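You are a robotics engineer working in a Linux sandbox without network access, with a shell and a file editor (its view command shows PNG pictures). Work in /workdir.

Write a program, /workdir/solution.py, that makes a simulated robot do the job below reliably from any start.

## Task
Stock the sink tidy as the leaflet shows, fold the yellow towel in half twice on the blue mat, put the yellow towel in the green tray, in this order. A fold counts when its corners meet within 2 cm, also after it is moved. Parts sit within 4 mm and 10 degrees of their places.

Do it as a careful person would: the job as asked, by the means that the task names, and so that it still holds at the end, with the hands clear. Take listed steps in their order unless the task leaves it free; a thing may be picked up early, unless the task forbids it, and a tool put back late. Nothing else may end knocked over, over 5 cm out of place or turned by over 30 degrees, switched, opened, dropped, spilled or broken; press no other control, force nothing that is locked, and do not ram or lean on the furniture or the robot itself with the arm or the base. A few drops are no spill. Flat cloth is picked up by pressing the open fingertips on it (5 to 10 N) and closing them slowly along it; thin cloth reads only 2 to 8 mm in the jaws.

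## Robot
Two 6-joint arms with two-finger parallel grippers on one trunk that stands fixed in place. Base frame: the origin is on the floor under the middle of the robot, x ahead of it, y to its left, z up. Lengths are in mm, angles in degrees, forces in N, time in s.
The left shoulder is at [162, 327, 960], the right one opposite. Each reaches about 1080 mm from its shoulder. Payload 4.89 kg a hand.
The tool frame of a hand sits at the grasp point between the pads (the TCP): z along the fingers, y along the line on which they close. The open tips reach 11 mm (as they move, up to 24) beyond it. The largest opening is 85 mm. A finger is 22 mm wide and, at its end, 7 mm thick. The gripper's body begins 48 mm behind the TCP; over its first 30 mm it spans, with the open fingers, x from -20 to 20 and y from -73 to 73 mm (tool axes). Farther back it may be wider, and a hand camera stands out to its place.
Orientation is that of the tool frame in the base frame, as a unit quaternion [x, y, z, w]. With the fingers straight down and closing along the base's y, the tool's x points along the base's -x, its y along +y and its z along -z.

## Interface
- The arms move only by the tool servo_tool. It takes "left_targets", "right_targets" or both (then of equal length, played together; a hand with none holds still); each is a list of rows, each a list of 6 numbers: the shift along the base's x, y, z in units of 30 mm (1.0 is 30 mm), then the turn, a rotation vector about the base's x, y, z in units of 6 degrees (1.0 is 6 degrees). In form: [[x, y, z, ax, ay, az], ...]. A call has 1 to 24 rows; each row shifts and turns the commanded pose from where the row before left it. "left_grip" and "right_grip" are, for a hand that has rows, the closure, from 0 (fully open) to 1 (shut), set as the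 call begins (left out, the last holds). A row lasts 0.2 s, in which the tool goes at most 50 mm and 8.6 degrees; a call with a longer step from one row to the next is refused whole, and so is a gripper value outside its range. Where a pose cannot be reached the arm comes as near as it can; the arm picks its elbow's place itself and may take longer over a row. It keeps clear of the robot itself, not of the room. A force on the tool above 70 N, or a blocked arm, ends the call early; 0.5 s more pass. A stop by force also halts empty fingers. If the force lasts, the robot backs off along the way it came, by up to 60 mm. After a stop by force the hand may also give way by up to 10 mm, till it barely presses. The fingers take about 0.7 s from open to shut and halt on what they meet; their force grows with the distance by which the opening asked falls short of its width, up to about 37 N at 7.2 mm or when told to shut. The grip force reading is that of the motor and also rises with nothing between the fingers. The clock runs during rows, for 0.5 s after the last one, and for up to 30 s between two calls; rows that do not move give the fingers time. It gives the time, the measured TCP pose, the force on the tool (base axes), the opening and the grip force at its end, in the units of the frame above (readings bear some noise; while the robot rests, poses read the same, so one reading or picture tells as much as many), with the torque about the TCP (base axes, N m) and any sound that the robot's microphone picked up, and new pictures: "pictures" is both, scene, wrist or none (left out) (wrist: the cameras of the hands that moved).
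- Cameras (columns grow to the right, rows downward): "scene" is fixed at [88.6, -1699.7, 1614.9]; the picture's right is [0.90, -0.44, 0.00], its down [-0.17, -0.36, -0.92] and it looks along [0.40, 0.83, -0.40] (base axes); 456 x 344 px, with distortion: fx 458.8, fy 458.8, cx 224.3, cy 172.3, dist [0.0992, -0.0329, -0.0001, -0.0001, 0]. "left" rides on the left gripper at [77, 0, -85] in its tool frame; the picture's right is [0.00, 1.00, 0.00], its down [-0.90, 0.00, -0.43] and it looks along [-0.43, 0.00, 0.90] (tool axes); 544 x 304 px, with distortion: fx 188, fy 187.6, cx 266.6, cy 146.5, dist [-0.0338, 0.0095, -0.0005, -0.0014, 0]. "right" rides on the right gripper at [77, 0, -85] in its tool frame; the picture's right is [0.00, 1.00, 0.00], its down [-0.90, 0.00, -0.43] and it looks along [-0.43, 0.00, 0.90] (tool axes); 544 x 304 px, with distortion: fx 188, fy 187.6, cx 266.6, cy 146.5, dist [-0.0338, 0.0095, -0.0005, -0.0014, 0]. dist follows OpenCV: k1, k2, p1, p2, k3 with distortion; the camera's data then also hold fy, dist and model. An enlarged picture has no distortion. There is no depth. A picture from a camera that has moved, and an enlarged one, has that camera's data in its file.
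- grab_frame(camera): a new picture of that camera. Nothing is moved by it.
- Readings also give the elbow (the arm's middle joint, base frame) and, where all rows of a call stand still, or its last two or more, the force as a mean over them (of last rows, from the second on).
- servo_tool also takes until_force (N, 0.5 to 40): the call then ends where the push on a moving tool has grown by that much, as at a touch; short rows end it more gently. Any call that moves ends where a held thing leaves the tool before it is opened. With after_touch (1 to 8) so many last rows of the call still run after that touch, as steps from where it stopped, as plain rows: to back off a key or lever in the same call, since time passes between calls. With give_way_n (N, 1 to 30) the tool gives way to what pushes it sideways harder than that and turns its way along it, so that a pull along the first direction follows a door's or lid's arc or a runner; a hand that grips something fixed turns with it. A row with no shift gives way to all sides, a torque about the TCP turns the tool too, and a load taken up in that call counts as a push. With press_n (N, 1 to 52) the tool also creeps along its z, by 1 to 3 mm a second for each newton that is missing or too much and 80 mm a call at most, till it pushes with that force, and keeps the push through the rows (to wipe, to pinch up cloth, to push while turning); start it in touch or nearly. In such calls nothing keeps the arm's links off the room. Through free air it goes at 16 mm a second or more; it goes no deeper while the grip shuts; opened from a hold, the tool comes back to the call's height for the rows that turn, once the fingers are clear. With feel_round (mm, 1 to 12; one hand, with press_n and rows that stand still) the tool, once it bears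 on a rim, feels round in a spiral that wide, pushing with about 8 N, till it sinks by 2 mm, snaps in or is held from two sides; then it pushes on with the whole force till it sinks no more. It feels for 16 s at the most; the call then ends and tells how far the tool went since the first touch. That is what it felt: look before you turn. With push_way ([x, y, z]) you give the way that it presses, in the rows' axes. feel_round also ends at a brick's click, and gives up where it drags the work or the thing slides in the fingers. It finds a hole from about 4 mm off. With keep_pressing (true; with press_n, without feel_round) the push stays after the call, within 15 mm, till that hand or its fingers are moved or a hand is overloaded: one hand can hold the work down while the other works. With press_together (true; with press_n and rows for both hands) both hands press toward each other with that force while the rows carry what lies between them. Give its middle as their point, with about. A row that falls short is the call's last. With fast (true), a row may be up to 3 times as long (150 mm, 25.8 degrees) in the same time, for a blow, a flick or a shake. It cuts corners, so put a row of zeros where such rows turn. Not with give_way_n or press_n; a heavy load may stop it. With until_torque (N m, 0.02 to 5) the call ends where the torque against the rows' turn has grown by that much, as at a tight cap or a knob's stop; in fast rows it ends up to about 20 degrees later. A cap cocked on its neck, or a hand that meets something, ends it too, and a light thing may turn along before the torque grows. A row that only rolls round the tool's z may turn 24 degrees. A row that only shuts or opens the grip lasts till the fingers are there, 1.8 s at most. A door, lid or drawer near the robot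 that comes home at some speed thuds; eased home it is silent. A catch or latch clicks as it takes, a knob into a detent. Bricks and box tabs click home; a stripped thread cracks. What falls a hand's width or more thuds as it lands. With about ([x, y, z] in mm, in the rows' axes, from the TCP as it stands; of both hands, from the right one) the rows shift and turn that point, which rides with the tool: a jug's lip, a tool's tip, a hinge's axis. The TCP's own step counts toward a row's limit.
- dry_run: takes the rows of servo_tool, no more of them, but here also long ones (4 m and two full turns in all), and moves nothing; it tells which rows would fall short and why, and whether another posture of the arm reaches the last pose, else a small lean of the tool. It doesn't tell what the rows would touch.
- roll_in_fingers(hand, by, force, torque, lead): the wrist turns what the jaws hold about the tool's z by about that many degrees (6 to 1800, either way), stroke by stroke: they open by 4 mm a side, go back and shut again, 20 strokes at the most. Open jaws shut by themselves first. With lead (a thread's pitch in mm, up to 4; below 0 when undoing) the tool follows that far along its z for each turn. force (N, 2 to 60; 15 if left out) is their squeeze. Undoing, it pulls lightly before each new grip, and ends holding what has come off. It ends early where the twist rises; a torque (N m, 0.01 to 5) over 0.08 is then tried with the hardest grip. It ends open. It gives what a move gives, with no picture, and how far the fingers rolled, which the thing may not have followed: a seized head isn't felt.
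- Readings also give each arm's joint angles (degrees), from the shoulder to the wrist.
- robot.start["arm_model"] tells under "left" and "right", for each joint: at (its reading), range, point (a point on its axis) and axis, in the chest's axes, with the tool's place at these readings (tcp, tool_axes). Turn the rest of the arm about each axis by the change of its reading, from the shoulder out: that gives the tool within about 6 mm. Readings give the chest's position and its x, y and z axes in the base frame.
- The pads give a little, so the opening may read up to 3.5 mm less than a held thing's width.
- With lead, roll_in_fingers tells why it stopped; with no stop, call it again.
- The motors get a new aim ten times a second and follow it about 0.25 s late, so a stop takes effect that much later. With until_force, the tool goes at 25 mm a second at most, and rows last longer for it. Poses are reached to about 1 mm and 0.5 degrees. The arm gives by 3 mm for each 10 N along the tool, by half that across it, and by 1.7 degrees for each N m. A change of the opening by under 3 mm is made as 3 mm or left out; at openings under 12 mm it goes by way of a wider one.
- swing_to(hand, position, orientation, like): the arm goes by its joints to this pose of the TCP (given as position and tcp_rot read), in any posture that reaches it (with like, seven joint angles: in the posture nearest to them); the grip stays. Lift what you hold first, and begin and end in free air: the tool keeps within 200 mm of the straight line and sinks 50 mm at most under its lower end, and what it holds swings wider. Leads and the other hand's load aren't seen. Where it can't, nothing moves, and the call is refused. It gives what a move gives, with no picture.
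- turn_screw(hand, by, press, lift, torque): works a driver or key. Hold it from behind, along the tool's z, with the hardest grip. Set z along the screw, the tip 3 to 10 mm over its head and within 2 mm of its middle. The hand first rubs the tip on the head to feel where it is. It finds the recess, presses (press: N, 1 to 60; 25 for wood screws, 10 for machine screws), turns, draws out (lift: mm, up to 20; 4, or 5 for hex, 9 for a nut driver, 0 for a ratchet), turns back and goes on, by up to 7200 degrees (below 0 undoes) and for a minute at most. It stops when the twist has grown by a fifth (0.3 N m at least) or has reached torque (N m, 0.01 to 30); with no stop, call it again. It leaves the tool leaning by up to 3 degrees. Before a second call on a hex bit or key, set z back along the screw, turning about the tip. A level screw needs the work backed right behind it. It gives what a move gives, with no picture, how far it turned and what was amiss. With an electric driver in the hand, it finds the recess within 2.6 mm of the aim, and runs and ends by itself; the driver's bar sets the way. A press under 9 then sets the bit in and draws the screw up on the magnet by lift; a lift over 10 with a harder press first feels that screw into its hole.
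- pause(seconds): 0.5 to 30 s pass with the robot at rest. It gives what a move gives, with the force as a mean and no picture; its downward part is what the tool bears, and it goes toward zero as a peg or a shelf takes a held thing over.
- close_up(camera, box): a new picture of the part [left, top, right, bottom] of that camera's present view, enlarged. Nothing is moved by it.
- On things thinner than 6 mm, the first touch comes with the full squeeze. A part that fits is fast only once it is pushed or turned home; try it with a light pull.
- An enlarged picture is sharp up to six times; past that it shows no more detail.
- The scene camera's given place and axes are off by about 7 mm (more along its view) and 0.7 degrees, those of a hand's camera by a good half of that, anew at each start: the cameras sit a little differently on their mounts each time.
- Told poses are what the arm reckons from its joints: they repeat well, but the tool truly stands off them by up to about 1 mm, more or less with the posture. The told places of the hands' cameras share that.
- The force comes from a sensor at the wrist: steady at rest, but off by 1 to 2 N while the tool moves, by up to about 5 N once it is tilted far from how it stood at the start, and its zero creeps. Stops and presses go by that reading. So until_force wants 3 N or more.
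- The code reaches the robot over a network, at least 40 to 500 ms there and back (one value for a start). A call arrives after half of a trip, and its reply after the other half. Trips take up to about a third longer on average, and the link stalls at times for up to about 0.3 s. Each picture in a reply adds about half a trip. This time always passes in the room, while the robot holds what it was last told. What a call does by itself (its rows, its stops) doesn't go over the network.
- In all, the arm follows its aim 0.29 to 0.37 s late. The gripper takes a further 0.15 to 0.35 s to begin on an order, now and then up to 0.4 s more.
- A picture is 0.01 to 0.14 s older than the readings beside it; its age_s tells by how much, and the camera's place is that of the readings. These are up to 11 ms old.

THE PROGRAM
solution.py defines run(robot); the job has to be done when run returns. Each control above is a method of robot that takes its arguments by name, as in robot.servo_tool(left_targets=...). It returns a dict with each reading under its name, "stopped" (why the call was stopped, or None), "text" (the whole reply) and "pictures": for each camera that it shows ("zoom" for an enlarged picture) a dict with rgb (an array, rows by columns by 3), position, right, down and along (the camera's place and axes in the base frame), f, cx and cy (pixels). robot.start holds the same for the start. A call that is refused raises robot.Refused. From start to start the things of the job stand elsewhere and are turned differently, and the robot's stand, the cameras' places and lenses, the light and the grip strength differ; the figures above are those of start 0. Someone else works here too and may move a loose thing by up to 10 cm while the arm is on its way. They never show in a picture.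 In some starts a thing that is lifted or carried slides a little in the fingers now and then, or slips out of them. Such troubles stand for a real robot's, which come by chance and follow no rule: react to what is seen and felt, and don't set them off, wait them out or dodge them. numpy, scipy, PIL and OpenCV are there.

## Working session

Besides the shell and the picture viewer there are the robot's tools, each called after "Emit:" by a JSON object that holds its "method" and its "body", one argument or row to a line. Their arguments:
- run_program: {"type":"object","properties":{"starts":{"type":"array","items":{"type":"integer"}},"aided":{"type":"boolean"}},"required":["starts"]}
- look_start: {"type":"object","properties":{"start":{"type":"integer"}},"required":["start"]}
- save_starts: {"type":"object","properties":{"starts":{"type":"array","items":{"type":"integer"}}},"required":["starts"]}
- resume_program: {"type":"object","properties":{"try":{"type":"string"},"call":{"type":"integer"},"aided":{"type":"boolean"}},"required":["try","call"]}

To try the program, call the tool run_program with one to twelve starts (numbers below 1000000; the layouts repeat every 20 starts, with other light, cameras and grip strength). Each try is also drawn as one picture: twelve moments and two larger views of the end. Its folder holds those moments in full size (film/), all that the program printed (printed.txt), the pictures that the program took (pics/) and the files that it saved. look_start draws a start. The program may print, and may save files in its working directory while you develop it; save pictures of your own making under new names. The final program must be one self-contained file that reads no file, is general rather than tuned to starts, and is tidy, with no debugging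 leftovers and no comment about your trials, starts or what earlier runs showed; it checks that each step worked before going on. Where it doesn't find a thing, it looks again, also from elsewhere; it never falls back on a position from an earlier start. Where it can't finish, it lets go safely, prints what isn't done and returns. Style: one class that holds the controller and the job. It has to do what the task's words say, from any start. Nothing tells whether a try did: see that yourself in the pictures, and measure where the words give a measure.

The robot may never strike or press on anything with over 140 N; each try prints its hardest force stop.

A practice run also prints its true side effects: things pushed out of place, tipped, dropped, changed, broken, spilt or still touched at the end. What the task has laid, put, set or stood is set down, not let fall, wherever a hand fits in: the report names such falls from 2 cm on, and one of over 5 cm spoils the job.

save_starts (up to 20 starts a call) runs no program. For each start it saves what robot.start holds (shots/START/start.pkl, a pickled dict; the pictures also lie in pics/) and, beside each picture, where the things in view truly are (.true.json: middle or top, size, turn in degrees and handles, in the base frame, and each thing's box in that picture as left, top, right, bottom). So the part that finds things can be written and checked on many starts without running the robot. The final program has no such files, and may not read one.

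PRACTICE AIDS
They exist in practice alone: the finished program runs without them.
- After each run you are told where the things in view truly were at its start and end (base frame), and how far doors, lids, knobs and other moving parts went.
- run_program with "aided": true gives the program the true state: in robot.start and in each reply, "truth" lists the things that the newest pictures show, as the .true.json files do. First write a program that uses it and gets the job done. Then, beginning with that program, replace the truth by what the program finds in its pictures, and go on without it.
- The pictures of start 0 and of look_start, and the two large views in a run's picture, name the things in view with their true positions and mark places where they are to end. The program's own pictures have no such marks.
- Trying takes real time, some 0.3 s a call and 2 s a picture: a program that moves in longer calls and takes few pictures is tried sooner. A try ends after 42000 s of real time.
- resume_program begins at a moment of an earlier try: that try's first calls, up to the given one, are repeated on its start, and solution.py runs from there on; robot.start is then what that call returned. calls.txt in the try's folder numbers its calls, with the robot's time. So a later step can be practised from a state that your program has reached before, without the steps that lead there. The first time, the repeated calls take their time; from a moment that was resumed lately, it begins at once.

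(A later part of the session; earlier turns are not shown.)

```bash
cd /workdir; cat src/cloth.py | head -420
```

```text
import itertools
from sight import *

WIDTH, LENGTH = 290.0, 392.0
DEPTH = 232.0
LAYER = 1.06
BRINK = -18.5


class Cloth:
    @staticmethod
    def grid(middle, half, z):
        x, y = np.meshgrid(*(np.arange(-half, half + 1.0) + value for value in middle))
        return np.dstack([x, y, 0 * x + z])

    def top_view(self, picture, middle, half, z=TABLE + 2):
        """The mat about a spot as seen from above, a pixel a millimetre: how surely each point shows the towel,
        shows the bare table, and shows one of the towel's white lines."""
        grid = self.grid(middle, half, z)
        pixels = self.project(picture, grid)
        rgb = self.sample(picture["rgb"].astype(np.float32), pixels)
        red, green, blue = cv2.split(rgb * self.gains[picture["hand"]] + 6)
        clear = self.sample(picture["clear"], pixels) > 0.99
        warmth = (red - blue) / (red + blue)
        yellow = (green > 1.42 * blue) & (red - green < 0.72 * (green - blue)) & (red > 0.9 * green)
        yellow &= ((grid[..., :2] - self.origin) @ self.back > 2) | (green > 1.8 * blue)
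        yellow = cv2.morphologyEx(yellow.astype(np.uint8), cv2.MORPH_OPEN, np.ones((3, 3)))
        near = cv2.morphologyEx(yellow, cv2.MORPH_CLOSE, cv2.getStructuringElement(cv2.MORPH_ELLIPSE, (21, 21))) > 0
        towel = clear & ((yellow > 0) | near & ((warmth > 0.02) | (rgb.min(-1) > 235)))
        full = cv2.dilate(warmth * yellow, np.ones((13, 13)))
        stripe = np.clip(2.5 * (1 - warmth / np.maximum(full, 0.1)) - 0.5, 0, 1) * towel
        return np.dstack([towel, clear & ~towel, stripe]).astype(np.float32)

    def find_corners(self, picture, middle, half):
        """The towel's corners that lie flat and free on the table, best first, as (score, [x, y, first, second]):
        the towel lies anticlockwise from the first edge's bearing to the second's. A true corner is sharp and
        shows a plain square within two white lines."""
        layers = self.top_view(picture, middle, half)
        towel, bare, stripe = cv2.split(cv2.GaussianBlur(layers, (0, 0), 1.0))
        share = cv2.filter2D(layers[..., 0], -1, cv2.getStructuringElement(cv2.MORPH_ELLIPSE, (37, 37)) / 1030)
        run = np.arange(3.0, 32, 2)
        square = np.stack(np.meshgrid(run[1:9], run[1:9]), -1).reshape(-1, 2)

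        def mean(layer, points, places):
            places = np.atleast_2d(places)
            edges = self.heading(places[:, 2:]).transpose(1, 2, 0)
            return self.sample(layer, places[:, None, :2] + np.asarray(points) @ edges).mean(1)

        def beside(off):
            return np.c_[run, off + 0 * run], np.c_[off + 0 * run, run]

        found = []
        grid = np.stack(np.meshgrid(*[np.linspace(-1, 1, 5)] * 4), -1).reshape(-1, 4) * [1, 1, 2.5, 2.5]
        for contour in cv2.findContours(layers[..., 0].astype(np.uint8), cv2.RETR_EXTERNAL, cv2.CHAIN_APPROX_NONE)[0]:
            rim = contour[:, 0]
            shares = share[rim[:, 1], rim[:, 0]]
            lowest = np.min([np.roll(shares, k) for k in range(-8, 9)], 0)
            for k in np.flatnonzero((shares == lowest) & (shares < 0.4) & (len(rim) > 150)):
                inward = self.bearing(rim[(k + 20) % len(rim)] + rim[k - 20] - 2.0 * rim[k])
                place = np.r_[rim[k], inward - 43, inward + 43]
                for span in (5, 2.5, 1.2, 0.6):
                    tries = place + span * grid
                    fits = mean(towel, np.vstack(beside(1.5)), tries) + mean(bare, np.vstack(beside(-1.5)), tries) - 1
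                    fits -= np.maximum(np.abs(tries[:, 3] - tries[:, 2] - 86) - 6, 0) / 80
                    place = tries[np.argmax(fits)]
                lines = np.max([[mean(stripe, line, place)[0] for line in beside(off)] for off in range(24, 37)], 0)
                faults = 3 * mean(stripe, square, place) + 1.5 - mean(bare, np.vstack(beside(-8)), place)
                faults -= mean(towel, [(2, 2), (1.5, 4), (4, 1.5)], place) / 2
                found.append((fits.max() + lines.mean() / 2 + lines.min() / 2 - faults[0], place + [*(middle - half), 0, 0]))
        found.sort(key=lambda corner: -corner[0])
        return [(score, place) for k, (score, place) in enumerate(found)
                if all(np.linalg.norm((place - better)[:2]) > 10 for _, better in found[:k])]

    def look_down(self, hand, middle, reach):
        return self.look(hand, self.ring(TABLE, reach) + [*middle, 0])

    def find_outline(self, hand, middle, reach, z=TABLE + 2):
        """The points of the towel's outline about a spot, as a hand's camera shows it."""
        towel = self.top_view(self.look_down(hand, middle, reach), middle, reach, z)[..., 0]
        contours = cv2.findContours(towel.astype(np.uint8), cv2.RETR_EXTERNAL, cv2.CHAIN_APPROX_NONE)[0]
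        if not contours:
            raise Trouble("the towel is not where it was")
        return max(contours, key=cv2.contourArea)[:, 0] + middle - reach

    def tips_of(self, rim, chord):
        """The tips of an outline, sharpest first, as (point, bearing into the cloth, angle)."""
        first, second = (np.degrees(np.arctan2(*(np.roll(rim, step, 0) - rim).T[::-1])) for step in (chord, -chord))
        angle = (second - first) % 360
        sharp = (angle > 24) & (angle < 122) & (angle == np.min([np.roll(angle, k) for k in range(-10, 11)], 0))
        tips = []
        for k in np.flatnonzero(sharp & (len(rim) > 4 * chord)):
            close, inward = np.roll(rim, 8 - k, 0)[:17], first[k] + angle[k] / 2
            tips.append((close[np.argmin(close @ self.heading(inward))], inward, angle[k]))
        return sorted(tips, key=lambda tip: tip[2])

    def find_tip(self, hand, near, way, reach=40, chord=22):
        """The tip of the towel, within reach of a spot, that points along `way` and sticks out farthest, or None."""
        tips = [tip for tip in self.tips_of(self.find_outline(hand, near, reach + 35), chord)
                if np.linalg.norm(tip[0] - near) < reach and self.unit(way) @ self.heading(tip[1]) < -0.5]
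        return max(tips, key=lambda tip: tip[0] @ way, default=None)

    def look_over(self, hand, middle, height):
        self.park(OTHER[hand])
        self.view(hand, middle, height, self.near_turn(self.bearing(self.aside), 0, 180))

    def find_brink(self, picture):
        """Sights the front edges of the mat and the table closely."""
        def put(points, tries):
            return self.placed(points, np.c_[self.spot(0) + tries[:, :1] * self.back, self.bearing(self.back) + tries[:, 1]])

        outline = self.lines(*[[(depth, -170, TABLE), (depth, 170, TABLE)] for depth in (0, BRINK)], pitch=4)
        (shift, turn), _ = self.snap(picture, outline, put, np.zeros(2), (18, 2))
        front, self.back = self.spot(shift), self.heading(self.bearing(self.back) + turn)
        self.aside = self.left_of(self.back)
        self.origin = front - self.lane * self.aside

    def depth(self, point):
        return (point[:2] - self.origin) @ self.back

    def find_tray(self, hand):
        """Sights the green tray from above."""
        middle = self.blocks["green tray"][0]
        self.look_over(hand, middle, 280)
        picture = self.look(hand)
        filled = self.tint(picture, ["green", "moss"])
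        green = np.min([self.sample(filled, self.project(picture, self.grid(middle, 300, TABLE + z))) for z in (10, 28)], 0)
        box = self.patch(green > 0.5, self.grid(middle, 300, 0), 20000)
        if box is None:
            raise Trouble("the green tray was not found")
        self.blocks["green tray"] = (*box, TABLE + 28)

    @staticmethod
    def near_turn(angle, near, period=360):
        return near + (angle - near + period / 2) % period - period / 2

    def spot(self, depth, across=0.0):
        """A point of the mat: so far behind its front edge, and so far to the left of the free lane's middle."""
        return self.origin + depth * self.back + (self.lane + across) * self.aside

    def find_lane(self):
        """Chooses the strip of the mat to work on: clear of the trays, and near both arms."""
        self.lane, lanes = 0.0, np.arange(-330, 331, 5.0)
        strip = np.array([[*self.spot(depth, across), 0] for depth in range(0, 301, 25) for across in np.linspace(-145, 145, 7)])
        strips = strip + lanes[:, None, None] * np.r_[self.aside, 0]
        away = np.linalg.norm(strips.mean(1)[:, :2] - (600, -80), axis=1)
        self.lane = lanes[np.argmin(away / 5 - np.minimum(self.distance(strips).min(1), 30))]

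    def over(self, depth, across, height, yaw, lean=(0.0, 0.0)):
        return self.pose(self.spot(depth, across), TABLE + height, yaw, lean), None

    @staticmethod
    def tilt(layers, gap):
        """The roll at which one finger stands on so many layers of cloth, and the other on the mat."""
        return np.degrees(np.arcsin(layers * LAYER / (gap + 7)))

    def pinch_poses(self, grips, kind, flip):
        """The poses at which pinches begin, pitched as far as it takes to keep all their stages in reach."""
        (layers, opening), wishes, rolls = kind, {}, {}
        first = self.tilt(layers, opening)
        for hand, (point, inward, yaw) in grips.items():
            rolls[hand] = first if inward @ (point - [60, 420 * SIDE[hand]]) > 0 else self.tilt(layers, 16) + 2
            wishes[hand] = self.pose(point + inward * opening / 2, TABLE + 1, yaw, inward * rolls[hand]), self.heading(yaw)
        poses = self.fit(wishes, opening, flip)
        for hand, q in poses.items():
            pitch = q[4:] @ wishes[hand][1]
            q += np.r_[wishes[hand][1] * np.clip(pitch / 1.5, -8, 8), 11 * abs(np.sin(np.radians(pitch))), 0, (first - rolls[hand]) * grips[hand][1]]
        return poses

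    def load(self, hand):
        return np.r_[self.state[hand + "_ft_force"], self.state[hand + "_wrist_torque"]]

    def pinch(self, grips, kind):
        """Pinches up cloth for {hand: (where the outer finger sets down, the way to the inner one, yaw)}. The inner
        finger pins the layers while the outer one slides on the mat and arches them; the torque tells whether
        both bear. Returns whether each hand holds cloth."""
        def imbalance(hand):
            (x, y), load = grips[hand][1], self.load(hand) - free[hand]
            lever = (1000 * load[3:5] @ [y, -x] - TIP * load[:2] @ [x, y]) / max(load[2], 3)
            return np.clip(lever / (self.state[hand + "_finger_gap"] / 2 + 3.5), -1, 1) - 0.2

        def stroke(gap, shift, rolls):
            count, order = max(1, int(shift / 2.5)), {}
            for hand, (_, (x, y), _) in grips.items():
                row = np.r_[np.array([x, y, 0]) * (shift - TIP * np.radians(rolls(hand))) / 30, np.array([y, -x, 0]) * rolls(hand) / 6]
                order.update({hand + "_targets": [(row / count).tolist()] * count + STILL * 2, hand + "_grip": 1 - gap / 85})
            self.must(self.servo(press_n=10, **order)["stopped"])

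        (layers, opening), poses = kind, self.pinch_poses(grips, kind, False)
        gaps = np.linspace(opening, 16, round((opening - 4) / 12))
        for hand in sorted(poses, key=lambda hand: np.linalg.norm((self.where(hand) - poses[hand])[:2])):
            self.travel(hand, poses[hand] + [0, 0, 50, 0, 0, 0], gaps[0], TABLE + 80)
        self.must(self.move({hand: [q + [0, 0, 18, 0, 0, 0]] for hand, q in poses.items()}, step=18, rest=2))
        free = {hand: self.load(hand) for hand in grips}
        self.must(self.move({hand: [q + [0, 0, 6, 0, 0, 0], q] for hand, q in poses.items()}, step=18))
        stroke(gaps[0], 0, lambda hand: self.tilt(layers, gaps[0]) - self.where(hand)[4:] @ grips[hand][1])
        for _ in range(5):
            if all(abs(imbalance(hand)) < 0.35 and self.load(hand)[2] - free[hand][2] > 6 for hand in grips):
                break
            stroke(gaps[0], 0, lambda hand: imbalance(hand) * (0.3 + abs(imbalance(hand)) / 2))
        for before, gap in zip(gaps, gaps[1:]):
            stroke(gap, (before - gap) / 2 + 5 * (gap == gaps[-1]),
                   lambda hand: self.tilt(layers, gap) - self.tilt(layers, before) + imbalance(hand) / 2)
        stroke(0, 0, lambda hand: 2)
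        self.move({hand: [self.where(hand) + [0, 0, 4, 0, 0, 0]] for hand in grips}, gap=0, rest=2)
        return self.holds(grips, 1.0)

    def holds(self, hands, least=0.5):
        return all(self.state[hand + "_finger_gap"] > least for hand in hands)

    def let_go(self, hands, opening=32, way=(0, 0)):
        self.jaws(hands, opening, rows=2)
        now = {hand: self.where(hand) for hand in hands}
        self.move({hand: [q + [*np.multiply(way, 5), 28, 0, 0, 0], self.options(hand, q + [*np.multiply(way, 15), 90, 0, 0, 0])[0][0]]
                   for hand, q in now.items()}, step=22)

    def hover(self, grips, kind, flip=False):
        """Brings the hands above their grips, to look from close by. Returns their yaws."""
        opening = kind[1]
        poses = self.fit({hand: (q + [0, 0, 80, 0, 0, 0], None) for hand, q in self.pinch_poses(grips, kind, flip).items()}, opening)
        for hand in sorted(poses, key=lambda hand: np.linalg.norm((self.where(hand) - poses[hand])[:2])):
            self.travel(hand, poses[hand], opening)
        return {hand: q[3] for hand, q in poses.items()}

    def glide(self, poses, way, path, **options):
        """Moves the hands together through places (ahead along `way`, up) counted from these poses."""
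        self.must(self.follow([{hand: (q + [*way * ahead, up, 0, 0, 0], None) for hand, q in poses.items()} for ahead, up in path], **options))
        if not self.holds(poses):
            raise Trouble("the towel slipped out of the fingers")

    def azimuth(self, hand, point):
        """The yaw at which the wrist is in the middle of its range."""
        return self.bearing(point[:2] - [60, 420 * SIDE[hand]]) + 8 * SIDE[hand]

    def corner_grip(self, hand, corner, final):
        """The grip on a flat corner after which the edge in the jaws' line points to the mat's front once the
        hand's yaw is `final`."""
        second, arm = (corner[2] + corner[3]) / 2 + 45, corner[:2] - [60, 420 * SIDE[hand]]
        skew = np.clip(self.near_turn(self.bearing(arm) + 90 - second, 0, 180), -15, 15) * np.clip(np.linalg.norm(arm) / 50 - 18, 0, 1)
        inward = self.heading(second + skew)
        yaw = self.near_turn(final + second + skew - self.bearing(-self.back), self.azimuth(hand, corner))
        return {hand: (corner[:2] + (12 + skew / 3) * self.heading(corner[2]) - (4 + abs(skew) / 5) * inward, inward, yaw)}

    def take_first(self, hand, corner, final, also={}):
        """Pinches a flat corner of the lying towel."""
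        def grip(corner):
            return self.corner_grip(hand, corner, final)

        def best(middle, half, picture):
            return next((place for score, place in self.find_corners(picture, middle, half)
                         if score > 0.7 and abs(grip(place)[hand][2] - self.azimuth(hand, place)) < 170), None)

        for _ in range(5):
            self.hover(grip(corner), (1, 38))
            seen = best(corner[:2], 70, self.look_down(hand, corner[:2], 75))
            if seen is None:
                self.follow([{hand: (self.where(hand) + [0, 0, 130, 0, 0, 0], None)}], rest=1)
                corner = best(corner[:2], 190, self.look_down(hand, corner[:2], 190))
                if corner is None:
                    break
            elif self.pinch(grip(seen), (1, 38)):
                return
            else:
                self.let_go([hand], 36)
        raise Trouble("no corner of the towel could be taken")

    def straddle(self, hand, tip, other):
        """Sets the open jaws round a narrow tip of the towel, leaning clear of the other hand's pose. Returns the
        yaw that turns the tip's root towards the other hand in the hang, or None."""
        yaw = self.near_turn(tip[1], self.azimuth(hand, tip[0]), 180)
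        self.travel(hand, self.options(hand, self.pose(tip[0], TABLE + 80, yaw))[0][0], 38)
        tip = self.find_tip(hand, tip[0], -self.heading(tip[1]), 30, 30)
        if tip is None:
            return None
        yaw, way = self.near_turn(tip[1], yaw, 180), self.heading(tip[1])
        pitches = np.arange(-40, 41, 4.0)
        point = tip[0] + 8 * way
        poses = np.array([self.pose(point, TABLE + 1.5 + 11 * abs(np.sin(np.radians(pitch))), yaw, pitch * way) for pitch in pitches])
        apart = self.apart(*((poses, other[None]) if hand == "left" else (other[None], poses)), 38)
        goal = poses[np.argmin(np.abs(pitches) + 4 * np.maximum(0, [[22], [10], [10]] - np.array([apart, *self.room(hand, poses, 38)])).sum(0))]
        self.must(self.move({hand: [goal + [0, 0, 60, 0, 0, 0]]}, gap=38))
        self.must(self.move({hand: [goal + [0, 0, 15, 0, 0, 0], goal]}, step=16))
        return yaw + self.near_turn(self.bearing(self.back) - tip[1], 0) + self.variant["turn"]

    def take_tip(self, hand):
        """Pinches the tip that sticks out to the right of the trailing towel. Returns the yaw that turns its long
        edge towards the back, or None."""
        def grip(point, inward, _):
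            turn = self.near_turn(self.bearing(self.back) + 35 - inward, 0)
            yaw = self.near_turn(inward + 90, self.azimuth(hand, point) - turn / 2, 180)
            return {hand: (point - 3 * self.heading(inward), self.heading(inward), yaw)}, yaw + turn

        tip = self.find_tip(hand, self.spot(112, -70), -self.aside - self.back / 5, 82)
        if tip is None:
            return None
        self.hover(grip(*tip)[0], (1, 38))
        tip = self.find_tip(hand, tip[0], -self.heading(tip[1]), 25)
        if tip is not None and self.pinch(grip(*tip)[0], (1, 38)):
            return grip(*tip)[1]
        self.let_go([hand], 36)

    def take_second(self, far, near, final):
        """Trails the towel from its held corner, turned differently each time, till the other corner of the long
        edge lies free. Takes that, and pulls the edge taut. Returns the span and the yaw of the second hand."""
        watch = self.near_turn(self.bearing(self.aside), 0, 180)
        aside = self.over(-90, 220, 260, watch)
        away = -20 * SIDE[far] * np.array([0.0, 1.0]) * abs(self.back[0])
        self.follow([{far: (self.where(far) + [0, 0, 80, 0, 0, 0], None)}])
        for turn in (130, 155, 105, 170, 130, 90):
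            yaw = final - turn
            self.follow([{far: self.over(170, 0, 380, (yaw + self.where(far)[3]) / 2), near: aside},
                         {far: self.over(55, 0, 495, yaw), near: aside}], rest=4)
            if not self.holds([far]):
                raise Trouble("the towel slipped out of the fingers")
            self.follow([{far: self.over(depth, 0, height, yaw), near: aside} for depth, height in ((55, 440), (90, 395), (165, 320))]
                        + [{far: self.over(275, 0, 230, yaw, away), near: self.over(60, -20, 200, watch)}], step=34, rest=1)
            second = self.take_tip(near)
            if second is not None:
                self.follow([{far: (self.where(far), None), near: (self.where(near) + [0, 0, 50, 0, 0, 0], None)},
                             {far: (self.where(far), None), near: self.over(DEPTH - 250, 0, 200, second)},
                             {far: self.over(DEPTH, 0, 330, final), near: self.over(DEPTH - 300, 0, 330, second)}], step=36, rest=2)
                span = self.stretch(near, -105 * self.back)
                if 315 < span < 398:
                    return span, second
                self.jaws([near], 36, rows=2)
        raise Trouble("the second corner of the towel was not found")

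    def stretch(self, hand, shift):
        """Parts the hands till the edge between them is taut. Returns how far apart they are."""
        self.move({hand: [self.where(hand) + [*shift, 0, 0, 0, 0]]}, step=4.4, until_force=3.5)
        return np.linalg.norm((self.where("left") - self.where("right"))[:2]) * self.holds(HANDS)

    def lay(self, ends, way, length):
        """Lays down cloth that hangs so far from the hands: they move along `way` to their poses `ends`, so that it
        trails flat behind them."""
        start = -length - 16
        self.glide(ends, way, [(start, length + 45)], step=30, rest=1)
        self.glide(ends, way, [(start, length + 25), (start + 3, length + 8), (start + 0.2 * length, 0.93 * length + 2),
                               (start + 0.62 * length, 0.58 * length + 3), (-11, 26), (0, 12)], step=12 + length / 14)

    def spread_out(self):
        """Hangs the towel from two corners and lays it down towards the robot, so that its other end lies flat."""
        far = "left" if self.back[1] > 0.5 else "right"
        near = OTHER[far]
        final = self.near_turn(self.bearing(self.aside), 85 - 20 * SIDE[far], 180)
        middle, depth = self.spot(200), 250 + 25 * abs(self.back[0])
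        self.look_over(near, middle, 300)
        self.calibrate(near)
        corners = self.find_corners(self.look_down(near, middle, 280), middle, 290)
        if not corners:
            raise Trouble("no corner of the towel was seen")
        best = corners[0][1]
        tips = [tip for tip in self.tips_of(self.find_outline(near, middle, 280), 30) if np.linalg.norm(tip[0] - best[:2]) > 100 and tip[2] > 40]
        other = self.options(far, self.pose(best, TABLE, self.corner_grip(far, best, final)[far][2]))[0][0]
        second = self.straddle(near, tips[0], other) if tips else None
        if second is None:
            raise Trouble("no second tip")
        self.take_first(far, best, final)
        self.jaws([near], 0)

        def abreast(depth, span, height):
            return {far: self.over(depth, -span / 2, height, final), near: self.over(depth, span / 2, height, second)}

        lifted = {hand: self.where(hand) + [0, 0, 70, 0, 0, 0] for hand in HANDS}
        turning = {hand: (q + abreast(220, 225, 270)[hand][0]) / 2 for hand, q in lifted.items()}
        apart = turning[far][:2] - turning[near][:2]
        for hand, sign in ((far, 1), (near, -1)):
            turning[hand][:2] += sign * (200 * self.unit(apart) - apart) / 2
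        self.follow([*({hand: (q, None) for hand, q in poses.items()} for poses in (lifted, turning)), abreast(220, 225, 270),
                     abreast(depth, 242, 420)], step=36, rest=1)
        span = self.stretch(near, 60 * self.aside)
        if not 246 < span < 300:
            raise Trouble("not the short edge")
        poses = {hand: q for hand, (q, _) in abreast(depth, span - 8, 0).items()}
        self.glide(poses, -self.back, [(0, 417)], step=30, rest=1)
        self.glide(poses, -self.back, [(0, 397), (3, 380), (74, 348), (depth - 45, 240), (depth - 45, 150), (depth - 65, 24)], step=36)
        self.let_go(HANDS, way=-self.back)

    @staticmethod
    def left_of(way):
        return np.array([-way[1], way[0]])

    def find_end(self, hand, near, way, side, reach):
        """The corner near a spot where the towel's edges that face `way` and `side` meet, and how far the outline
        strays from a square corner there. None if the towel is not there."""
        axes = np.array([way, side])
        rim = (self.find_outline(hand, near, reach + 60) - near) @ axes.T
        rim = rim[np.abs(rim).max(1) < reach + 55]
        tip = rim[np.argmax(rim.sum(1))] if len(rim) else np.full(2, np.inf)
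        runs = [rim[(np.abs(tip[1 - k] - rim[:, 1 - k] - 33) < 19) & (rim[:, k] > tip[k] - 28), k] for k in (0, 1)]
        if np.abs(tip).max() > reach or min(map(len, runs)) < 12:
            return None
        corner = np.array([np.median(run) for run in runs])
        return near + corner @ axes, max(np.linalg.norm(corner - tip), *(np.ptp(np.percentile(run, [10, 90])) for run in runs))

    def sight_ends(self, ends, way, reach=40, flaw=np.inf):
        """Has each hand's camera find its end {hand: point} of an edge that faces `way`. None if one is amiss."""
        middle, _, out = self.facing(ends, way)
        seen = {hand: self.find_end(hand, point, out, self.unit(point - middle), reach) for hand, point in ends.items()}
        return {hand: end[0] for hand, end in seen.items()} if all(end and end[1] < flaw for end in seen.values()) else None

    def facing(self, ends, way):
        """The middle of an edge, its length, and the way that it faces."""
        across = self.left_of(self.unit(ends["left"] - ends["right"]))
        return sum(ends.values()) / 2, np.linalg.norm(ends["left"] - ends["right"]), across * np.sign(across @ way)

    def find_edges(self, way, width):
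        """Sights the lying towel from above. Returns the ends {hand: point} of its edge that faces `way`, which
        must be about so wide, and of the opposite one."""
        self.look_over("right", self.spot(170), 260)
        rim = self.find_outline("right", self.spot(170), 240)
        side = self.left_of(way) * np.sign(self.left_of(way) @ [-1, 1])
        edges = [{hand: rim[np.argmax(rim @ (out + SIDE[hand] * side))] for hand in HANDS} for out in (way, -way)]
        if abs(self.facing(edges[0], way)[1] - width) > 70:
            raise Trouble("the towel does not lie flat")
        return edges

    def take_edge(self, ends, way, kind, margins, width=0):
        """Pinches the towel's edge that faces `way`, each hand so far from its end. Returns the ends as last seen,
        and a function that gives the hands' poses on the mat at another, opposite edge."""
        def grips(yaws):
```

```bash
cd /workdir; cat src/cloth.py | tail -n +421
```

```text
            middle, _, out = self.facing(ends, way)
            return {hand: (point + 5 * out + margins[hand] * self.unit(middle - point), -out,
                           self.near_turn(self.bearing(out) + 90, yaws[hand], 180)) for hand, point in ends.items()}

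        def place(target):
            goal, _, faces = self.facing(target, -out)
            turn = self.near_turn(self.bearing(-faces) - self.bearing(out), 0)
            sides = {hand: (q[:2] - middle) @ self.left_of(out) for hand, q in now.items()}
            return {hand: self.pose(goal + self.left_of(-faces) * (sides[hand] + np.sign(sides[hand]) * slack / 2), TABLE, q[3] + turn,
                                    self.heading(q[3] + turn) * (q[4:] @ self.heading(q[3]))) for hand, q in now.items()}, faces

        for _ in range(3):
            yaws = self.hover(grips(dict.fromkeys(HANDS, 0)), kind, flip=True)
            ends = self.sight_ends(ends, way)
            if not ends:
                break
            if self.pinch(grips(yaws), kind):
                (middle, length, out), now = self.facing(ends, way), {hand: self.where(hand) for hand in HANDS}
                slack = max(width - length, 1)
                return ends, place
            self.let_go(HANDS, way=way)
        raise Trouble("the towel's edge was not gripped at both ends")

    def release(self, poses, way, height=13):
        """Lets go of a held edge, and strokes its curl out along `way` as far as these poses."""
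        self.jaws(poses, 28)
        self.must(self.follow([{hand: (q + [*way * ahead, up, 0, 0, 0], None) for hand, q in poses.items()}
                               for ahead, up in ((-4, height), (6, 50), (6, 90))], step=15))

    def land(self, poses, way, inset):
        """Brings the held edge down on the one that faces `way`, and lets go."""
        self.glide(poses, way, [(-inset - 8, 27), (-inset, 13)], step=16, rest=1)
        self.release(poses, way)

    def lies_at(self, hand, spot):
        """Whether a hand's camera shows the towel on the mat at a spot."""
        towel, bare, _ = self.top_view(self.look_down(hand, spot, 50), spot, 50)[42:59, 42:59].mean((0, 1))
        return towel > bare

    def shove(self, points, shift, gap):
        """Slides the folded towel: the fingers of {hand: point} push at those points of its closed edge."""
        way = self.unit(shift)
        poses = self.fit({hand: (self.pose(point - 21 * way, TABLE + 4 - gap ** 2 / 560, self.near_turn(self.bearing(way), 0, 180)), way)
                          for hand, point in points.items()}, gap, True)
        for hand, q in poses.items():
            self.travel(hand, q + [0, 0, 40, 0, 0, 0], gap, TABLE + 70)
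        self.must(self.move({hand: [q + [0, 0, 12, 0, 0, 0], q] for hand, q in poses.items()}, step=16))
        self.must(self.move({hand: [q + [*(shift + 10 * way), 0, 0, 0, 0]] for hand, q in poses.items()}, step=9, rest=1))
        self.must(self.move({hand: [q + [*shift, 5, 0, 0, 0], q + [*shift, 70, 0, 0, 0]] for hand, q in poses.items()}, step=24))

    def scoop(self, hand, point, inward, yaw):
        """Takes all layers of a corner that juts out over the table's edge by their faces: the lower finger comes
        up under a point of it, then the jaws shut. Returns whether they hold cloth."""
        (cos, sin), gap = self.heading(52), 56
        goal = self.pose(point + inward * (gap / 2 * cos + 5.6 * sin), TABLE - 1 + gap / 2 * sin - 5.6 * cos, yaw, 52 * inward)
        away = -36 * inward - 8 * self.back
        self.travel(hand, goal + [*away, 50, 0, 0, 0], gap, TABLE + 70)
        self.must(self.move({hand: [goal + [*away, -10, 0, 0, 0], goal + [*away, -28, 0, 0, 0], goal + [0, 0, -28, 0, 0, 0]]}, step=14))
        self.must(self.move({hand: [goal]}, step=10, rest=1))
        self.jaws([hand], 0, rows=3)
        return self.holds([hand], 1.0)

    def fold_once(self):
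        """Hangs the towel from its back edge, draws it up over the table's front edge till its tail lies on the
        mat, and turns the held edge over onto that."""
        held, opening = self.find_edges(self.back, WIDTH)[0], 42
        place = self.take_edge(held, self.back, (1, opening), dict.fromkeys(HANDS, self.variant["margin"]), WIDTH)[1]
        tail = {hand: self.spot(30, np.sign((held[hand] - held[OTHER[hand]]) @ self.aside) * WIDTH / 2) for hand in HANDS}
        poses, way = place(tail)
        start = (sum(self.where(hand) - poses[hand] for hand in HANDS) / 2)[:2] @ way
        self.glide(poses, way, [(start + 5, 50)], step=24)
        for _ in range(3):
            self.glide(poses, way, [(-50, 260), (50, 375), (100, 380)], step=36, rest=3)
            self.glide(poses, way, [(100, 290), (40, 270), (-100, 235), (-262, 190)], step=30)
            self.glide(poses, way, [(-257, 170), (-175, 105), (-100, 55)], step=24, rest=1)
            ends = self.sight_ends(tail, way, 60, 22)
            if ends and abs(self.facing(ends, way)[1] - WIDTH) < 22:
                return self.land(*place(ends), opening - 8)
        raise Trouble("the towel's lower half did not lie flat")

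    def fold_twice(self):
        """Turns the left half of the doubled towel over onto the right half."""
        for opening in (self.variant["double"], 71, 60):
            side = self.variant["side"] * self.aside
            held, far = self.find_edges(side, LENGTH / 2)
            front, inset = min(HANDS, key=lambda hand: held[hand] @ self.back), opening - 8
            held, place = self.take_edge(held, side, (2, opening), {front: self.variant["hem"], OTHER[front]: 20})
            (poses, way), start = place(far), {hand: self.where(hand) for hand in HANDS}
            self.glide(start, way, [(3, 8), (8, 30)], step=16, rest=1)
            if not self.lies_at(front, held[front] + 13 * (way + self.back)):
                radius = WIDTH / 2 - inset
                arc = ((-0.45, 0.72), (0.15, 0.8), (0.62, 0.55))
                self.glide(poses, way, [(ahead * radius - WIDTH / 2, up * radius) for ahead, up in arc], step=22, rest=1)
                return self.land(*place(self.sight_ends(far, way, 25, 15) or far), inset)
            self.glide(start, way, [(3, 12), (0, 4)], step=16)
            self.release({hand: self.pose(q[:2] - inset * way, TABLE, q[3], q[4:]) for hand, q in start.items()}, -way, 10)
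        raise Trouble("the towel's lower layer did not come along")

    def plan_carry(self):
        """The hand that carries the towel, the bearing of the folded towel's diagonal in the tray, and where the
        hand lets go."""
        middle, angle = self.blocks["green tray"][:2]
        plans = []
        for hand, turn, skew, shift in itertools.product(HANDS, (0, 180), (0, -8, 8), (0, -12, 12)):
            diagonal = self.near_turn(angle, self.bearing(self.back), 180) + 36.5 * self.variant["side"] + turn + skew
            poses = [self.pose(middle + self.heading(diagonal) * (ahead + shift), TABLE + z, self.near_turn(diagonal - 90, 0, 180))
                     for ahead, z in ((120, 215), (-55, 45))]
            cost = sum(self.options(hand, q)[1][0] for q in poses) + turn / 12 + 2 * abs(skew) + abs(shift)
            plans.append((cost, hand, diagonal, tuple(poses[1][:2])))
        return min(plans)[1:]

    def put_in_tray(self):
        """Pinches the four corners together and lays the hanging towel into the green tray."""
        self.find_tray(self.plan_carry()[0])
        hand, diagonal, end = self.plan_carry()
        side = self.variant["side"]
        for opening in (self.variant["stack"], 82, 66):
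            self.look_over(hand, self.spot(125, -70 * side), 220)
            rim = self.find_outline(hand, self.spot(125, -70 * side), 190)
            corner, closed = (rim[pick(rim @ (self.back + side * self.aside))] for pick in (np.argmin, np.argmax))
            inward = self.unit(closed - corner)
            turn = self.near_turn(diagonal - self.bearing(inward), 0)
            yaw = self.near_turn(self.bearing(inward) - 90, self.azimuth(hand, corner) - turn / 2, 180)
            self.hover({hand: (corner - 3 * inward, inward, yaw)}, (4, opening))
            rim = self.find_outline(hand, corner, 70)
            corner = rim[rim @ inward < (rim @ inward).min() + 6].mean(0)
            if self.pinch({hand: (corner - 7 * inward, inward, yaw)}, (4, opening)):
                start = {hand: self.pose(self.where(hand), TABLE, yaw)}
                self.glide(start, inward, [(2, 14), (6, 36)], step=16, rest=1)
                if not self.lies_at(hand, corner + 20 * inward):
                    break
                self.glide(start, inward, [(2, 16), (0, 9)], step=16)
            self.release({hand: self.pose(corner, TABLE, yaw)}, -inward)
        else:
            raise Trouble("the towel's corners were not gripped together")
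        self.glide(start, inward, [(35, 130), (80, 250)], step=26)
        self.blocks["green tray"] = (*self.blocks["green tray"][:3], FOOT)
        self.lay({hand: self.pose(end, FOOT + 4, yaw + turn)}, -self.heading(diagonal), 245 - opening)
        self.release({hand: self.pose(end - 30 * self.heading(diagonal), FOOT, yaw + turn)}, -self.heading(diagonal), 18)
        self.look_over(hand, self.blocks["green tray"][0], 250)
        self.find_outline(hand, self.blocks["green tray"][0], 200, FOOT + 4)

    def fold_towel(self):
        self.find_lane()
        self.spread_out()
        self.fold_once()
        self.fold_twice()
        self.put_in_tray()
```

```bash
cd /workdir; cat src/sight.py
```

```text
import cv2
from motion import *

# Colours as the hand cameras show them; several for one name cover shade and glare.
COLOURS = {
    "mat": [(105, 122, 130), (110, 140, 165), (62, 72, 72), (200, 220, 232)],
    "brown": [(108, 63, 43), (48, 27, 19), (165, 100, 72), (130, 92, 80)],
    "white": [(165, 146, 122), (95, 85, 72), (235, 228, 212), (190, 184, 175)],
    "wood": [(180, 128, 74), (120, 82, 46), (240, 190, 125)],
    "yellow": [(185, 145, 28), (110, 82, 10), (250, 222, 75)],
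    "green": [(58, 115, 52), (28, 52, 18), (100, 150, 95)],
    "moss": [(56, 79, 59), (32, 46, 35), (100, 125, 100)],
    "blue": [(50, 75, 115), (28, 36, 55)],
    "pink": [(240, 150, 128), (165, 92, 78), (254, 195, 172), (225, 180, 168)],
    "black": [(34, 30, 28), (58, 56, 56)],
}
# The parts in the leaflet's order: colours, the ratio of width to length if it is a block, the profile
# (height, radius or half length), the height of the fingertips and the width in the grip, and its socket's
# place along the tidy and rim height.
PARTS = {
    "bottle": (("green", "white"), None, [(2, 22), (38, 22), (68, 22), (86, 22), (104, 11), (120, 11), (120, 3), (128, 3)], 62, 44, 109.6, 37),
    "brush": (("wood",), None, [(0, 24.5), (22, 24.5), (23.5, 26), (30, 25), (33, 11), (43, 13), (49, 16.5), (61, 16)], 19, 49, 46.3, 21),
    "stopper": (("black",), None, [(1, 15.5), (10, 18), (10, 7), (32, 7)], 18, 14, -12.1, 21),
    "block": (("moss", "blue"), 2 / 3, [(0, 24), (41, 24)], 14.5, 48, -64.0, 22),
    "soap": (("pink",), 1 / 2, [(2, 23.5), (38, 23.5)], 19, 48, -115.0, 22),
}
FOOT = TABLE + 4
SEAT = FOOT + 7


class Sight:
    @staticmethod
    def project(picture, points):
        """The pixels at which a picture shows points."""
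        seen = (np.asarray(points, float) - picture["position"]) @ np.c_[picture["right"], picture["down"], picture["along"]]
        depth = np.maximum(seen[..., 2], 1.0)
        x, y = seen[..., 0] / depth, seen[..., 1] / depth
        if picture.get("dist") is not None:
            k1, k2, p1, p2, k3 = picture["dist"]
            r2 = np.minimum(x * x + y * y, 4.0)
            gain = 1 + r2 * (k1 + r2 * (k2 + r2 * k3))
            x, y = x * gain + 2 * p1 * x * y + p2 * (r2 + 2 * x * x), y * gain + p1 * (r2 + 2 * y * y) + 2 * p2 * x * y
        return np.stack([picture["f"] * x + picture["cx"], picture.get("fy", picture["f"]) * y + picture["cy"]], -1)

    @staticmethod
    def sample(image, pixels, border=cv2.BORDER_CONSTANT):
        """An image's values at an array (rows, columns, 2) of pixels."""
        return cv2.remap(image, np.clip(pixels, -9999, 9999).astype(np.float32), None, cv2.INTER_LINEAR, borderMode=border)

    @staticmethod
    def lines(*strokes, pitch=2.0):
        """Points along strokes (lists of corners), and the stroke's direction at each."""
        points, ways = [], []
        for stroke in strokes:
            stroke = np.asarray(stroke, float)
            for a, b in zip(stroke, stroke[1:]):
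                length = max(np.linalg.norm(b - a), 1e-6)
                count = max(1, round(length / pitch))
                points += list(a + np.outer((np.arange(count) + 0.5) / count, b - a))
                ways += [(b - a) / length] * count
        return np.array(points), np.array(ways)

    @staticmethod
    def placed(points, places):
        """A thing's own points in the base frame, for each of its places [x, y, yaw]."""
        places = np.atleast_2d(places)
        c, s = np.cos(np.radians(places[:, 2:3])), np.sin(np.radians(places[:, 2:3]))
        x, y, z = np.asarray(points, float).T
        return np.stack([places[:, :1] + c * x - s * y, places[:, 1:2] + s * x + c * y, 0 * c + z], -1)

    def contrast(self, picture, outline, put, tries, blur):
        """How well an outline (points, directions) lies on a picture's edges, seen with a blur of so many mm.
        put(points, tries) places the points for each row of parameters."""
        points, ways = outline
        pixels = self.project(picture, put(points, tries))
        middle = tries[[len(tries) // 2]]
        along = self.project(picture, put(points + ways, middle))[0] - self.project(picture, put(points, middle))[0]
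        lengths = np.maximum(np.linalg.norm(along, axis=1), 1e-6)
        reach = max(1.0, blur * np.median(lengths))
        normals = reach * along[:, ::-1] * [1, -1] / lengths[:, None]
        soft = cv2.GaussianBlur(np.log(picture["rgb"].astype(np.float32) + 12), (0, 0), max(0.8, reach / 2))
        a, b = (self.sample(soft, pixels + side * normals, cv2.BORDER_REPLICATE) for side in (1, -1))
        return ((np.sqrt(np.linalg.norm(a - b, axis=-1) + 0.03) - 0.33) * self.sample(picture["clear"], pixels)).mean(1)

    def snap(self, picture, outline, put, start, spans):
        """The parameters within about `spans` of `start` that lay an outline best on the edges, and its contrast."""
        steps = [np.linspace(-span, span, 7) if span else [0.0] for span in spans]
        grid = np.stack(np.meshgrid(*steps), -1).reshape(-1, len(spans))
        best = np.array(start, float)
        for shrink in 0.5 ** np.arange(int(np.log2(spans[0] / 0.2)) + 1):
            tries = best + grid * shrink
            scores = self.contrast(picture, outline, put, tries, spans[0] * shrink / 4)
            best = tries[np.argmax(scores)]
        return best, scores.max()

    def calibrate(self, hand):
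        """Finds how the camera sits off its given place by where it shows the pads of the open fingers."""
        rot, tcp = self.tool(hand)
        inner = self.state[hand + "_finger_gap"] / 2 + 0.2
        strokes = []
        for y, thick in ((inner, 6.15), (-inner, -6.15)):
            strokes += [[(-11.35, y, -22), (-11.35, y, 4)], [(-5, y, 10.8), (5, y, 10.8)],
                        [(11.35, y + thick, -22), (11.35, y + thick, 4)]]
            strokes += [[(10, y + 0.25 * thick, 8.15), (10, y + 0.85 * thick, 8.15)]] * 5
        outline = self.lines(*strokes, pitch=1.0)
        picture = self.look(hand, rot.apply([(15, 58, 20), (15, -58, 20), (0, 0, -45)]) + tcp, raw=True)

        def put(points, tries):
            seen = rot.apply(points) + tcp - picture["position"] - rot.apply(tries[:, :3])[:, None]
            return picture["position"] + seen - np.radians(tries[:, 3, None, None]) * np.cross(picture["along"], seen)

        rough, _ = self.snap(picture, outline, put, np.zeros(4), (11, 11, 11, 0))
        fit = self.snap(picture, outline, put, rough, (2, 2, 2, 1))
        self.mounts[hand] = max(self.mounts[hand], fit, key=lambda mount: mount[1])

    def tool(self, hand):
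        return Rot.from_quat(self.state[hand + "_tcp_rot"]), np.array(self.state[hand + "_position"])

    def look(self, hand, points=None, raw=False):
        """A picture of that hand's camera, enlarged to show the points, with the camera's true place."""
        rot, tcp = self.tool(hand)
        if points is None:
            picture = self.robot.grab_frame(camera=hand)["pictures"][hand]
        else:
            lens = self.robot.start["pictures"][hand]
            then = Rot.from_quat(self.robot.start[hand + "_tcp_rot"]) * rot.inv()
            pixels = self.project(lens, then.apply(np.asarray(points) - tcp) + self.robot.start[hand + "_position"])
            limit = lens["rgb"].shape[1::-1]
            low = np.clip(pixels.min(0) - 4, 0, np.subtract(limit, 30))
            high = np.clip(pixels.max(0) + 4, low + 30, limit)
            picture = self.robot.close_up(camera=hand, box=[int(v) for v in (*low, *high)])["pictures"]["zoom"]
        mount = np.zeros(4) if raw else self.mounts[hand][0]
        roll = Rot.from_rotvec(np.multiply(picture["along"], mount[3]), degrees=True)
        picture = dict(picture, position=picture["position"] + rot.apply(mount[:3]), hand=hand,
                       right=roll.apply(picture["right"]), down=roll.apply(picture["down"]),
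                       clear=np.ones(picture["rgb"].shape[:2], np.float32))
        half = self.state[hand + "_finger_gap"] / 2
        tip = TIP + 1 - 13 * (half / 42.5) ** 2
        finger = [(12, half - 1, half + 8, tip), (14, half - 1, half + 19, tip - 12), (22, half - 1, half + 45, -45)]
        for side, levels in () if raw else ((1, finger), (-1, finger), (1, [(25, -85, 85, -38), (25, -85, 85, -65)])):
            corners = [(i * x, side * y, z) for x, *ys, z in levels for y in ys for i in (1, -1)]
            self.hide(picture, rot.apply(corners) + tcp)
        return picture

    def hide(self, picture, corners):
        """Marks the part of a picture that a body with these corners covers."""
        cv2.fillConvexPoly(picture["clear"], cv2.convexHull(self.project(picture, corners).astype(np.int32)), 0.0)

    @staticmethod
    def shares(rgb):
        """For each colour's name, how surely each pixel has it."""
        def features(colour):
            level = np.log(np.asarray(colour, np.float32) + 10)
            return np.stack([1.5 * (level[..., 0] - level[..., 1]), level[..., 2] - level[..., 1], 0.25 * level.mean(-1)], -1)

        seen = features(cv2.GaussianBlur(rgb, (0, 0), 0.8))
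        off = np.array([np.min([((seen - features(c)) ** 2).sum(-1) for c in shades], 0) for shades in COLOURS.values()])
        weights = np.exp(-(off - off.min(0)) / 0.008)
        return dict(zip(COLOURS, (weights / weights.sum(0)).astype(np.float32)))

    def tint(self, picture, names):
        if "shares" not in picture:
            picture["shares"] = self.shares(picture["rgb"] * self.gains[picture["hand"]])
        return picture["clear"] * sum(picture["shares"][name] for name in names)

    def balance(self, picture):
        """Takes a camera's colour cast from how it shows the mat."""
        mat = picture["rgb"][self.tint(picture, ["mat"]) > 0.8]
        if len(mat) > 5000:
            gains = COLOURS["mat"][0] / np.median(mat, 0)
            self.gains[picture["hand"]] = (gains / gains.mean()).astype(np.float32)
            del picture["shares"]

    @staticmethod
    def ring(z, radius, ratio=None, middle=0.0):
        """The corners of a level circle, or of a rectangle that lies across the x axis."""
        if ratio:
            return np.array([(middle + i * ratio * radius, j * radius, z) for i, j in ((1, 1), (1, -1), (-1, -1), (-1, 1), (1, 1))])
        angles = np.linspace(0, 2 * np.pi, 25)
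        return np.c_[middle + radius * np.cos(angles), radius * np.sin(angles), z + 0 * angles]

    def search(self, picture, colours, inside, outside, near, reach, turns, least=1.0):
        """The place [x, y, yaw] on the mat about `near` where points `inside` show the colours and those `outside`
        don't. The share `least` of them should be in view."""
        layers = np.dstack([cv2.GaussianBlur(self.tint(picture, colours), (0, 0), 1.5), picture["clear"]])
        steps = np.arange(-reach, reach + 1, 4.0)
        best, score = None, -np.inf
        for turn in turns:
            tries = near + np.stack(np.meshgrid(steps, steps, [turn]), -1).reshape(-1, 3)
            a, b = (self.sample(layers, self.project(picture, self.placed(points, tries))).mean(1) for points in (inside, outside))
            scores = a[:, 0] / np.maximum(a[:, 1], least) - b[:, 0] / np.maximum(b[:, 1], 0.2)
            scores[np.abs((tries[:, :2] - self.origin) @ self.back - 205) > 215] = -1
            if scores.max() > score:
                best, score = tries[np.argmax(scores)], scores.max()
        return best, score

    def part_outline(self, name, place, eye, foot):
        """Those edges of a part that are seen from `eye`, in the part's own frame."""
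        ratio, profile = PARTS[name][1:3]
        eye = Rot.from_euler("z", -place[2], degrees=True).apply(eye - [*place[:2], 0])
        strokes = [self.ring(foot + z, r, ratio) for z, r in profile]
        if ratio:
            strokes += list(np.stack(strokes, 1)[:4])
        else:
            across = self.unit([eye[1], -eye[0], 0])
            strokes += [[side * r * across + [0, 0, foot + z] for z, r in profile] for side in (1, -1)]
        points, ways = self.lines(*strokes, pitch=2.5)
        rays = points + np.linspace(0.004, 0.6, 120)[:, None, None] * (eye - points)
        x, y, z = np.abs(rays).transpose(2, 0, 1)
        out = np.maximum(x / ratio, y) if ratio else np.hypot(x, y)
        seen = (out > np.interp(z - foot, *np.transpose(profile), right=-1) - 0.3).all(0)
        return points[seen], ways[seen]

    def find_part(self, picture, name, near, reach, foot=FOOT):
        """The place [x, y, yaw] of an upright part, or None."""
        colours, ratio, profile = PARTS[name][:3]
        wide = max(r for _, r in profile)
        top = max(z for z, r in profile if r == wide)
        levels = (12, 78) if name == "bottle" else (top,)
        inside = np.vstack([self.ring(foot + z, wide * k, ratio)[:-1:1 if ratio else 3] for z in levels for k in (0.5, 0.85)])
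        outside = self.lines(*[self.ring(foot + z, wide + 9, ratio) for z in levels], pitch=9)[0][::1 if ratio else 2]
        turns = np.arange(-80, 91, 10) if ratio and reach > 20 else [0]
        place, score = self.search(picture, colours[:1], inside, outside, near, reach, turns)
        for span in (8, 2):
            outline = self.part_outline(name, place, picture["position"], foot)
            place, contrast = self.snap(picture, outline, self.placed, place, (span, span, 1.5 * span if ratio else 0))
        return place if score + contrast > (0.5 if name == "bottle" else 0.7) else None

    def tidy_outline(self):
        strokes = [self.ring(FOOT + 5, 34, 141 / 34)]
        for _, ratio, profile, _, _, middle, rim in PARTS.values():
            wide = max(r for _, r in profile)
            for extra in (1.4, 4.7):
                strokes.append(self.ring(FOOT + rim, wide + extra, ratio and (wide * ratio + extra) / (wide + extra), middle))
        return self.lines(*strokes, pitch=3)

    def find_tidy(self, picture, near):
        """The place [x, y, yaw] of the tidy, with its x towards the bottle's socket, or None."""
        inside = np.array([(x, y, FOOT + 5) for x in np.linspace(-132, 132, 12) for y in (-28, 28)])
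        outside = self.lines(self.ring(FOOT + 5, 42, 3.55), pitch=24)[0]
        place, score = self.search(picture, ("white",), inside, outside, near, 150, np.arange(-88, 90, 4), 0.8)
        outline = self.tidy_outline()
        along, across, turn = (a.reshape(-1, 1) for a in np.meshgrid(np.arange(-110, 111, 2), np.arange(-6, 7, 2), [-1.5, 0, 1.5]))
        shifts = np.c_[along * self.heading(place[2]) + across * self.heading(place[2] + 90), turn]
        fits = []
        for flip in (0, 180):
            tries = place + shifts + [0, 0, flip]
            rough = tries[np.argmax(self.contrast(picture, outline, self.placed, tries, 1.2))]
            fits.append(self.snap(picture, outline, self.placed, rough, (3, 3, 1.5)))
        place, contrast = max(fits, key=lambda fit: fit[1])
        return place if score > 0.3 and contrast > 0.15 else None

    def view(self, hand, spot, height, yaw, gap=85.0):
        """Points a hand's camera at a spot on the table, with the fingertips about so high above it."""
        leans = np.arange(-24.0, 60, 4)[:, None] * self.unit(np.subtract(spot[:2], [60, 420 * SIDE[hand]]))
        poses = np.c_[np.tile([*spot[:2], TABLE + height, yaw], (len(leans), 1)), leans]
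        rots = self.rotation(poses)
        eye, ray = rots.apply([77, 0, -109]), rots.apply([-0.258, 0, 0.966])
        poses[:, :2] -= eye[:, :2] + ray[:, :2] * ((height + eye[:, 2]) / np.maximum(-ray[:, 2], 0.3))[:, None]
        free, slack = self.room(hand, poses, gap)
        other = np.tile(self.where(OTHER[hand]), (len(poses), 1))
        apart = self.apart(*((poses, other) if hand == "left" else (other, poses)), gap)
        cost = np.degrees(np.arccos(-ray[:, 2])) + np.linalg.norm(leans, axis=1)
        cost += 4 * np.maximum(0, 20 - np.min([free, slack, apart], 0))
        self.travel(hand, poses[np.argmin(cost)], gap)

    def survey(self):
        """Looks over the table from high up and maps its colours. Finds the mat and the two trays on it."""
        cell, corner = 4.0, np.array([100.0, -1100.0])
        grid = np.dstack([*np.meshgrid(np.arange(330) * cell + corner[0], np.arange(520) * cell + corner[1]),
                          np.full((520, 330), TABLE)])
        names = (["mat"], ["green", "moss"], ["brown", "pink"])
        total, weight = np.zeros((*grid.shape[:2], len(names) + 1)), np.zeros((*grid.shape[:2], 1))
        self.move({hand: [np.r_[self.where(hand)[:2], 1120, self.where(hand)[3:]]] for hand in HANDS}, gap=85)
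        for count, (x, y, lean) in enumerate(((530, -50, -10), (660, -50, 18), (640, 200, 10), (640, -300, 10))):
            self.move({hand: [self.pose((x, y + 250 * SIDE[hand]), 1130, 0, (lean, 0))] for hand in HANDS}, rest=1)
            for hand in HANDS:
                if count == 0:
                    self.calibrate(hand)
                picture = self.look(hand)
                self.balance(picture)
                layers = np.dstack([self.tint(picture, colours) for colours in names] + [picture["rgb"].mean(-1, np.float32)])
                pixels = self.project(picture, grid)
                share = (self.sample(picture["clear"], pixels) / np.linalg.norm((grid - picture["position"]) / 500, axis=-1) ** 4)[..., None]
                seen = self.sample(layers, pixels)
                seen[..., 1] = np.minimum(seen[..., 1], self.sample(layers, self.project(picture, grid + 26 * UP))[..., 1])
                total += share * seen
                weight += share
            mat, green, brown, light = np.moveaxis(total / np.maximum(weight, 1e-9), -1, 0)
            box = self.patch(mat > 0.5, grid, 1500, join=True)
            if count == 0 or box is None:
                continue
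            middle, angle, (long, wide) = box
            along, across = self.heading(angle), self.heading(angle + 90)
            u, v = (grid[..., :2] - middle) @ along, (grid[..., :2] - middle) @ across
            on_mat = (np.abs(u) < long / 2 + 10) & (np.abs(v) < wide / 2 + 10)
            trays = [self.patch(cv2.dilate(colour * on_mat, np.ones((2, 2))) > 0.5, grid, 500) for colour in (green, brown)]
            if all(trays):
                break
        else:
            raise Trouble("the mat with its two trays was not found")
        beyond = [light[(np.abs(u) < long / 2) & (np.abs(side * v - wide / 2 - 130) < 80) & (weight[..., 0] > 0)] for side in (1, -1)]
        side = middle @ across if abs(middle @ across) > 400 else np.median(beyond[0]) - np.median(beyond[1])
        self.back = across * np.sign(side)
        self.aside = np.array([-self.back[1], self.back[0]])
        self.origin = middle - self.back * wide / 2
        for k, (depth, height) in enumerate(((425, 60), (450, 120), (480, 190), (510, 270))):
            self.blocks[k] = (self.origin + self.back * (depth + 150), self.bearing(self.back), (300, 1200), TABLE + height)
        self.blocks["green tray"] = (*trays[0], TABLE + 28)
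        self.blocks["brown tray"] = (*trays[1], TABLE + 12)

    @staticmethod
    def patch(mask, grid, least, join=False):
        """The rectangle (middle, direction, size) round a map's largest patch, or round all that are large."""
        mask = cv2.morphologyEx(mask.astype(np.uint8), cv2.MORPH_OPEN, np.ones((3, 3)))
        _, labels, stats, _ = cv2.connectedComponentsWithStats(mask)
        areas = np.r_[0, stats[1:, cv2.CC_STAT_AREA]]
        if areas.max() < least:
            return None
        chosen = areas >= (areas.max() / 20 if join else areas.max())
        middle, size, angle = cv2.minAreaRect(grid[chosen[labels]][:, :2].astype(np.float32))
        return np.array(middle), angle + 90 * (size[1] > size[0]), (max(size), min(size))
```

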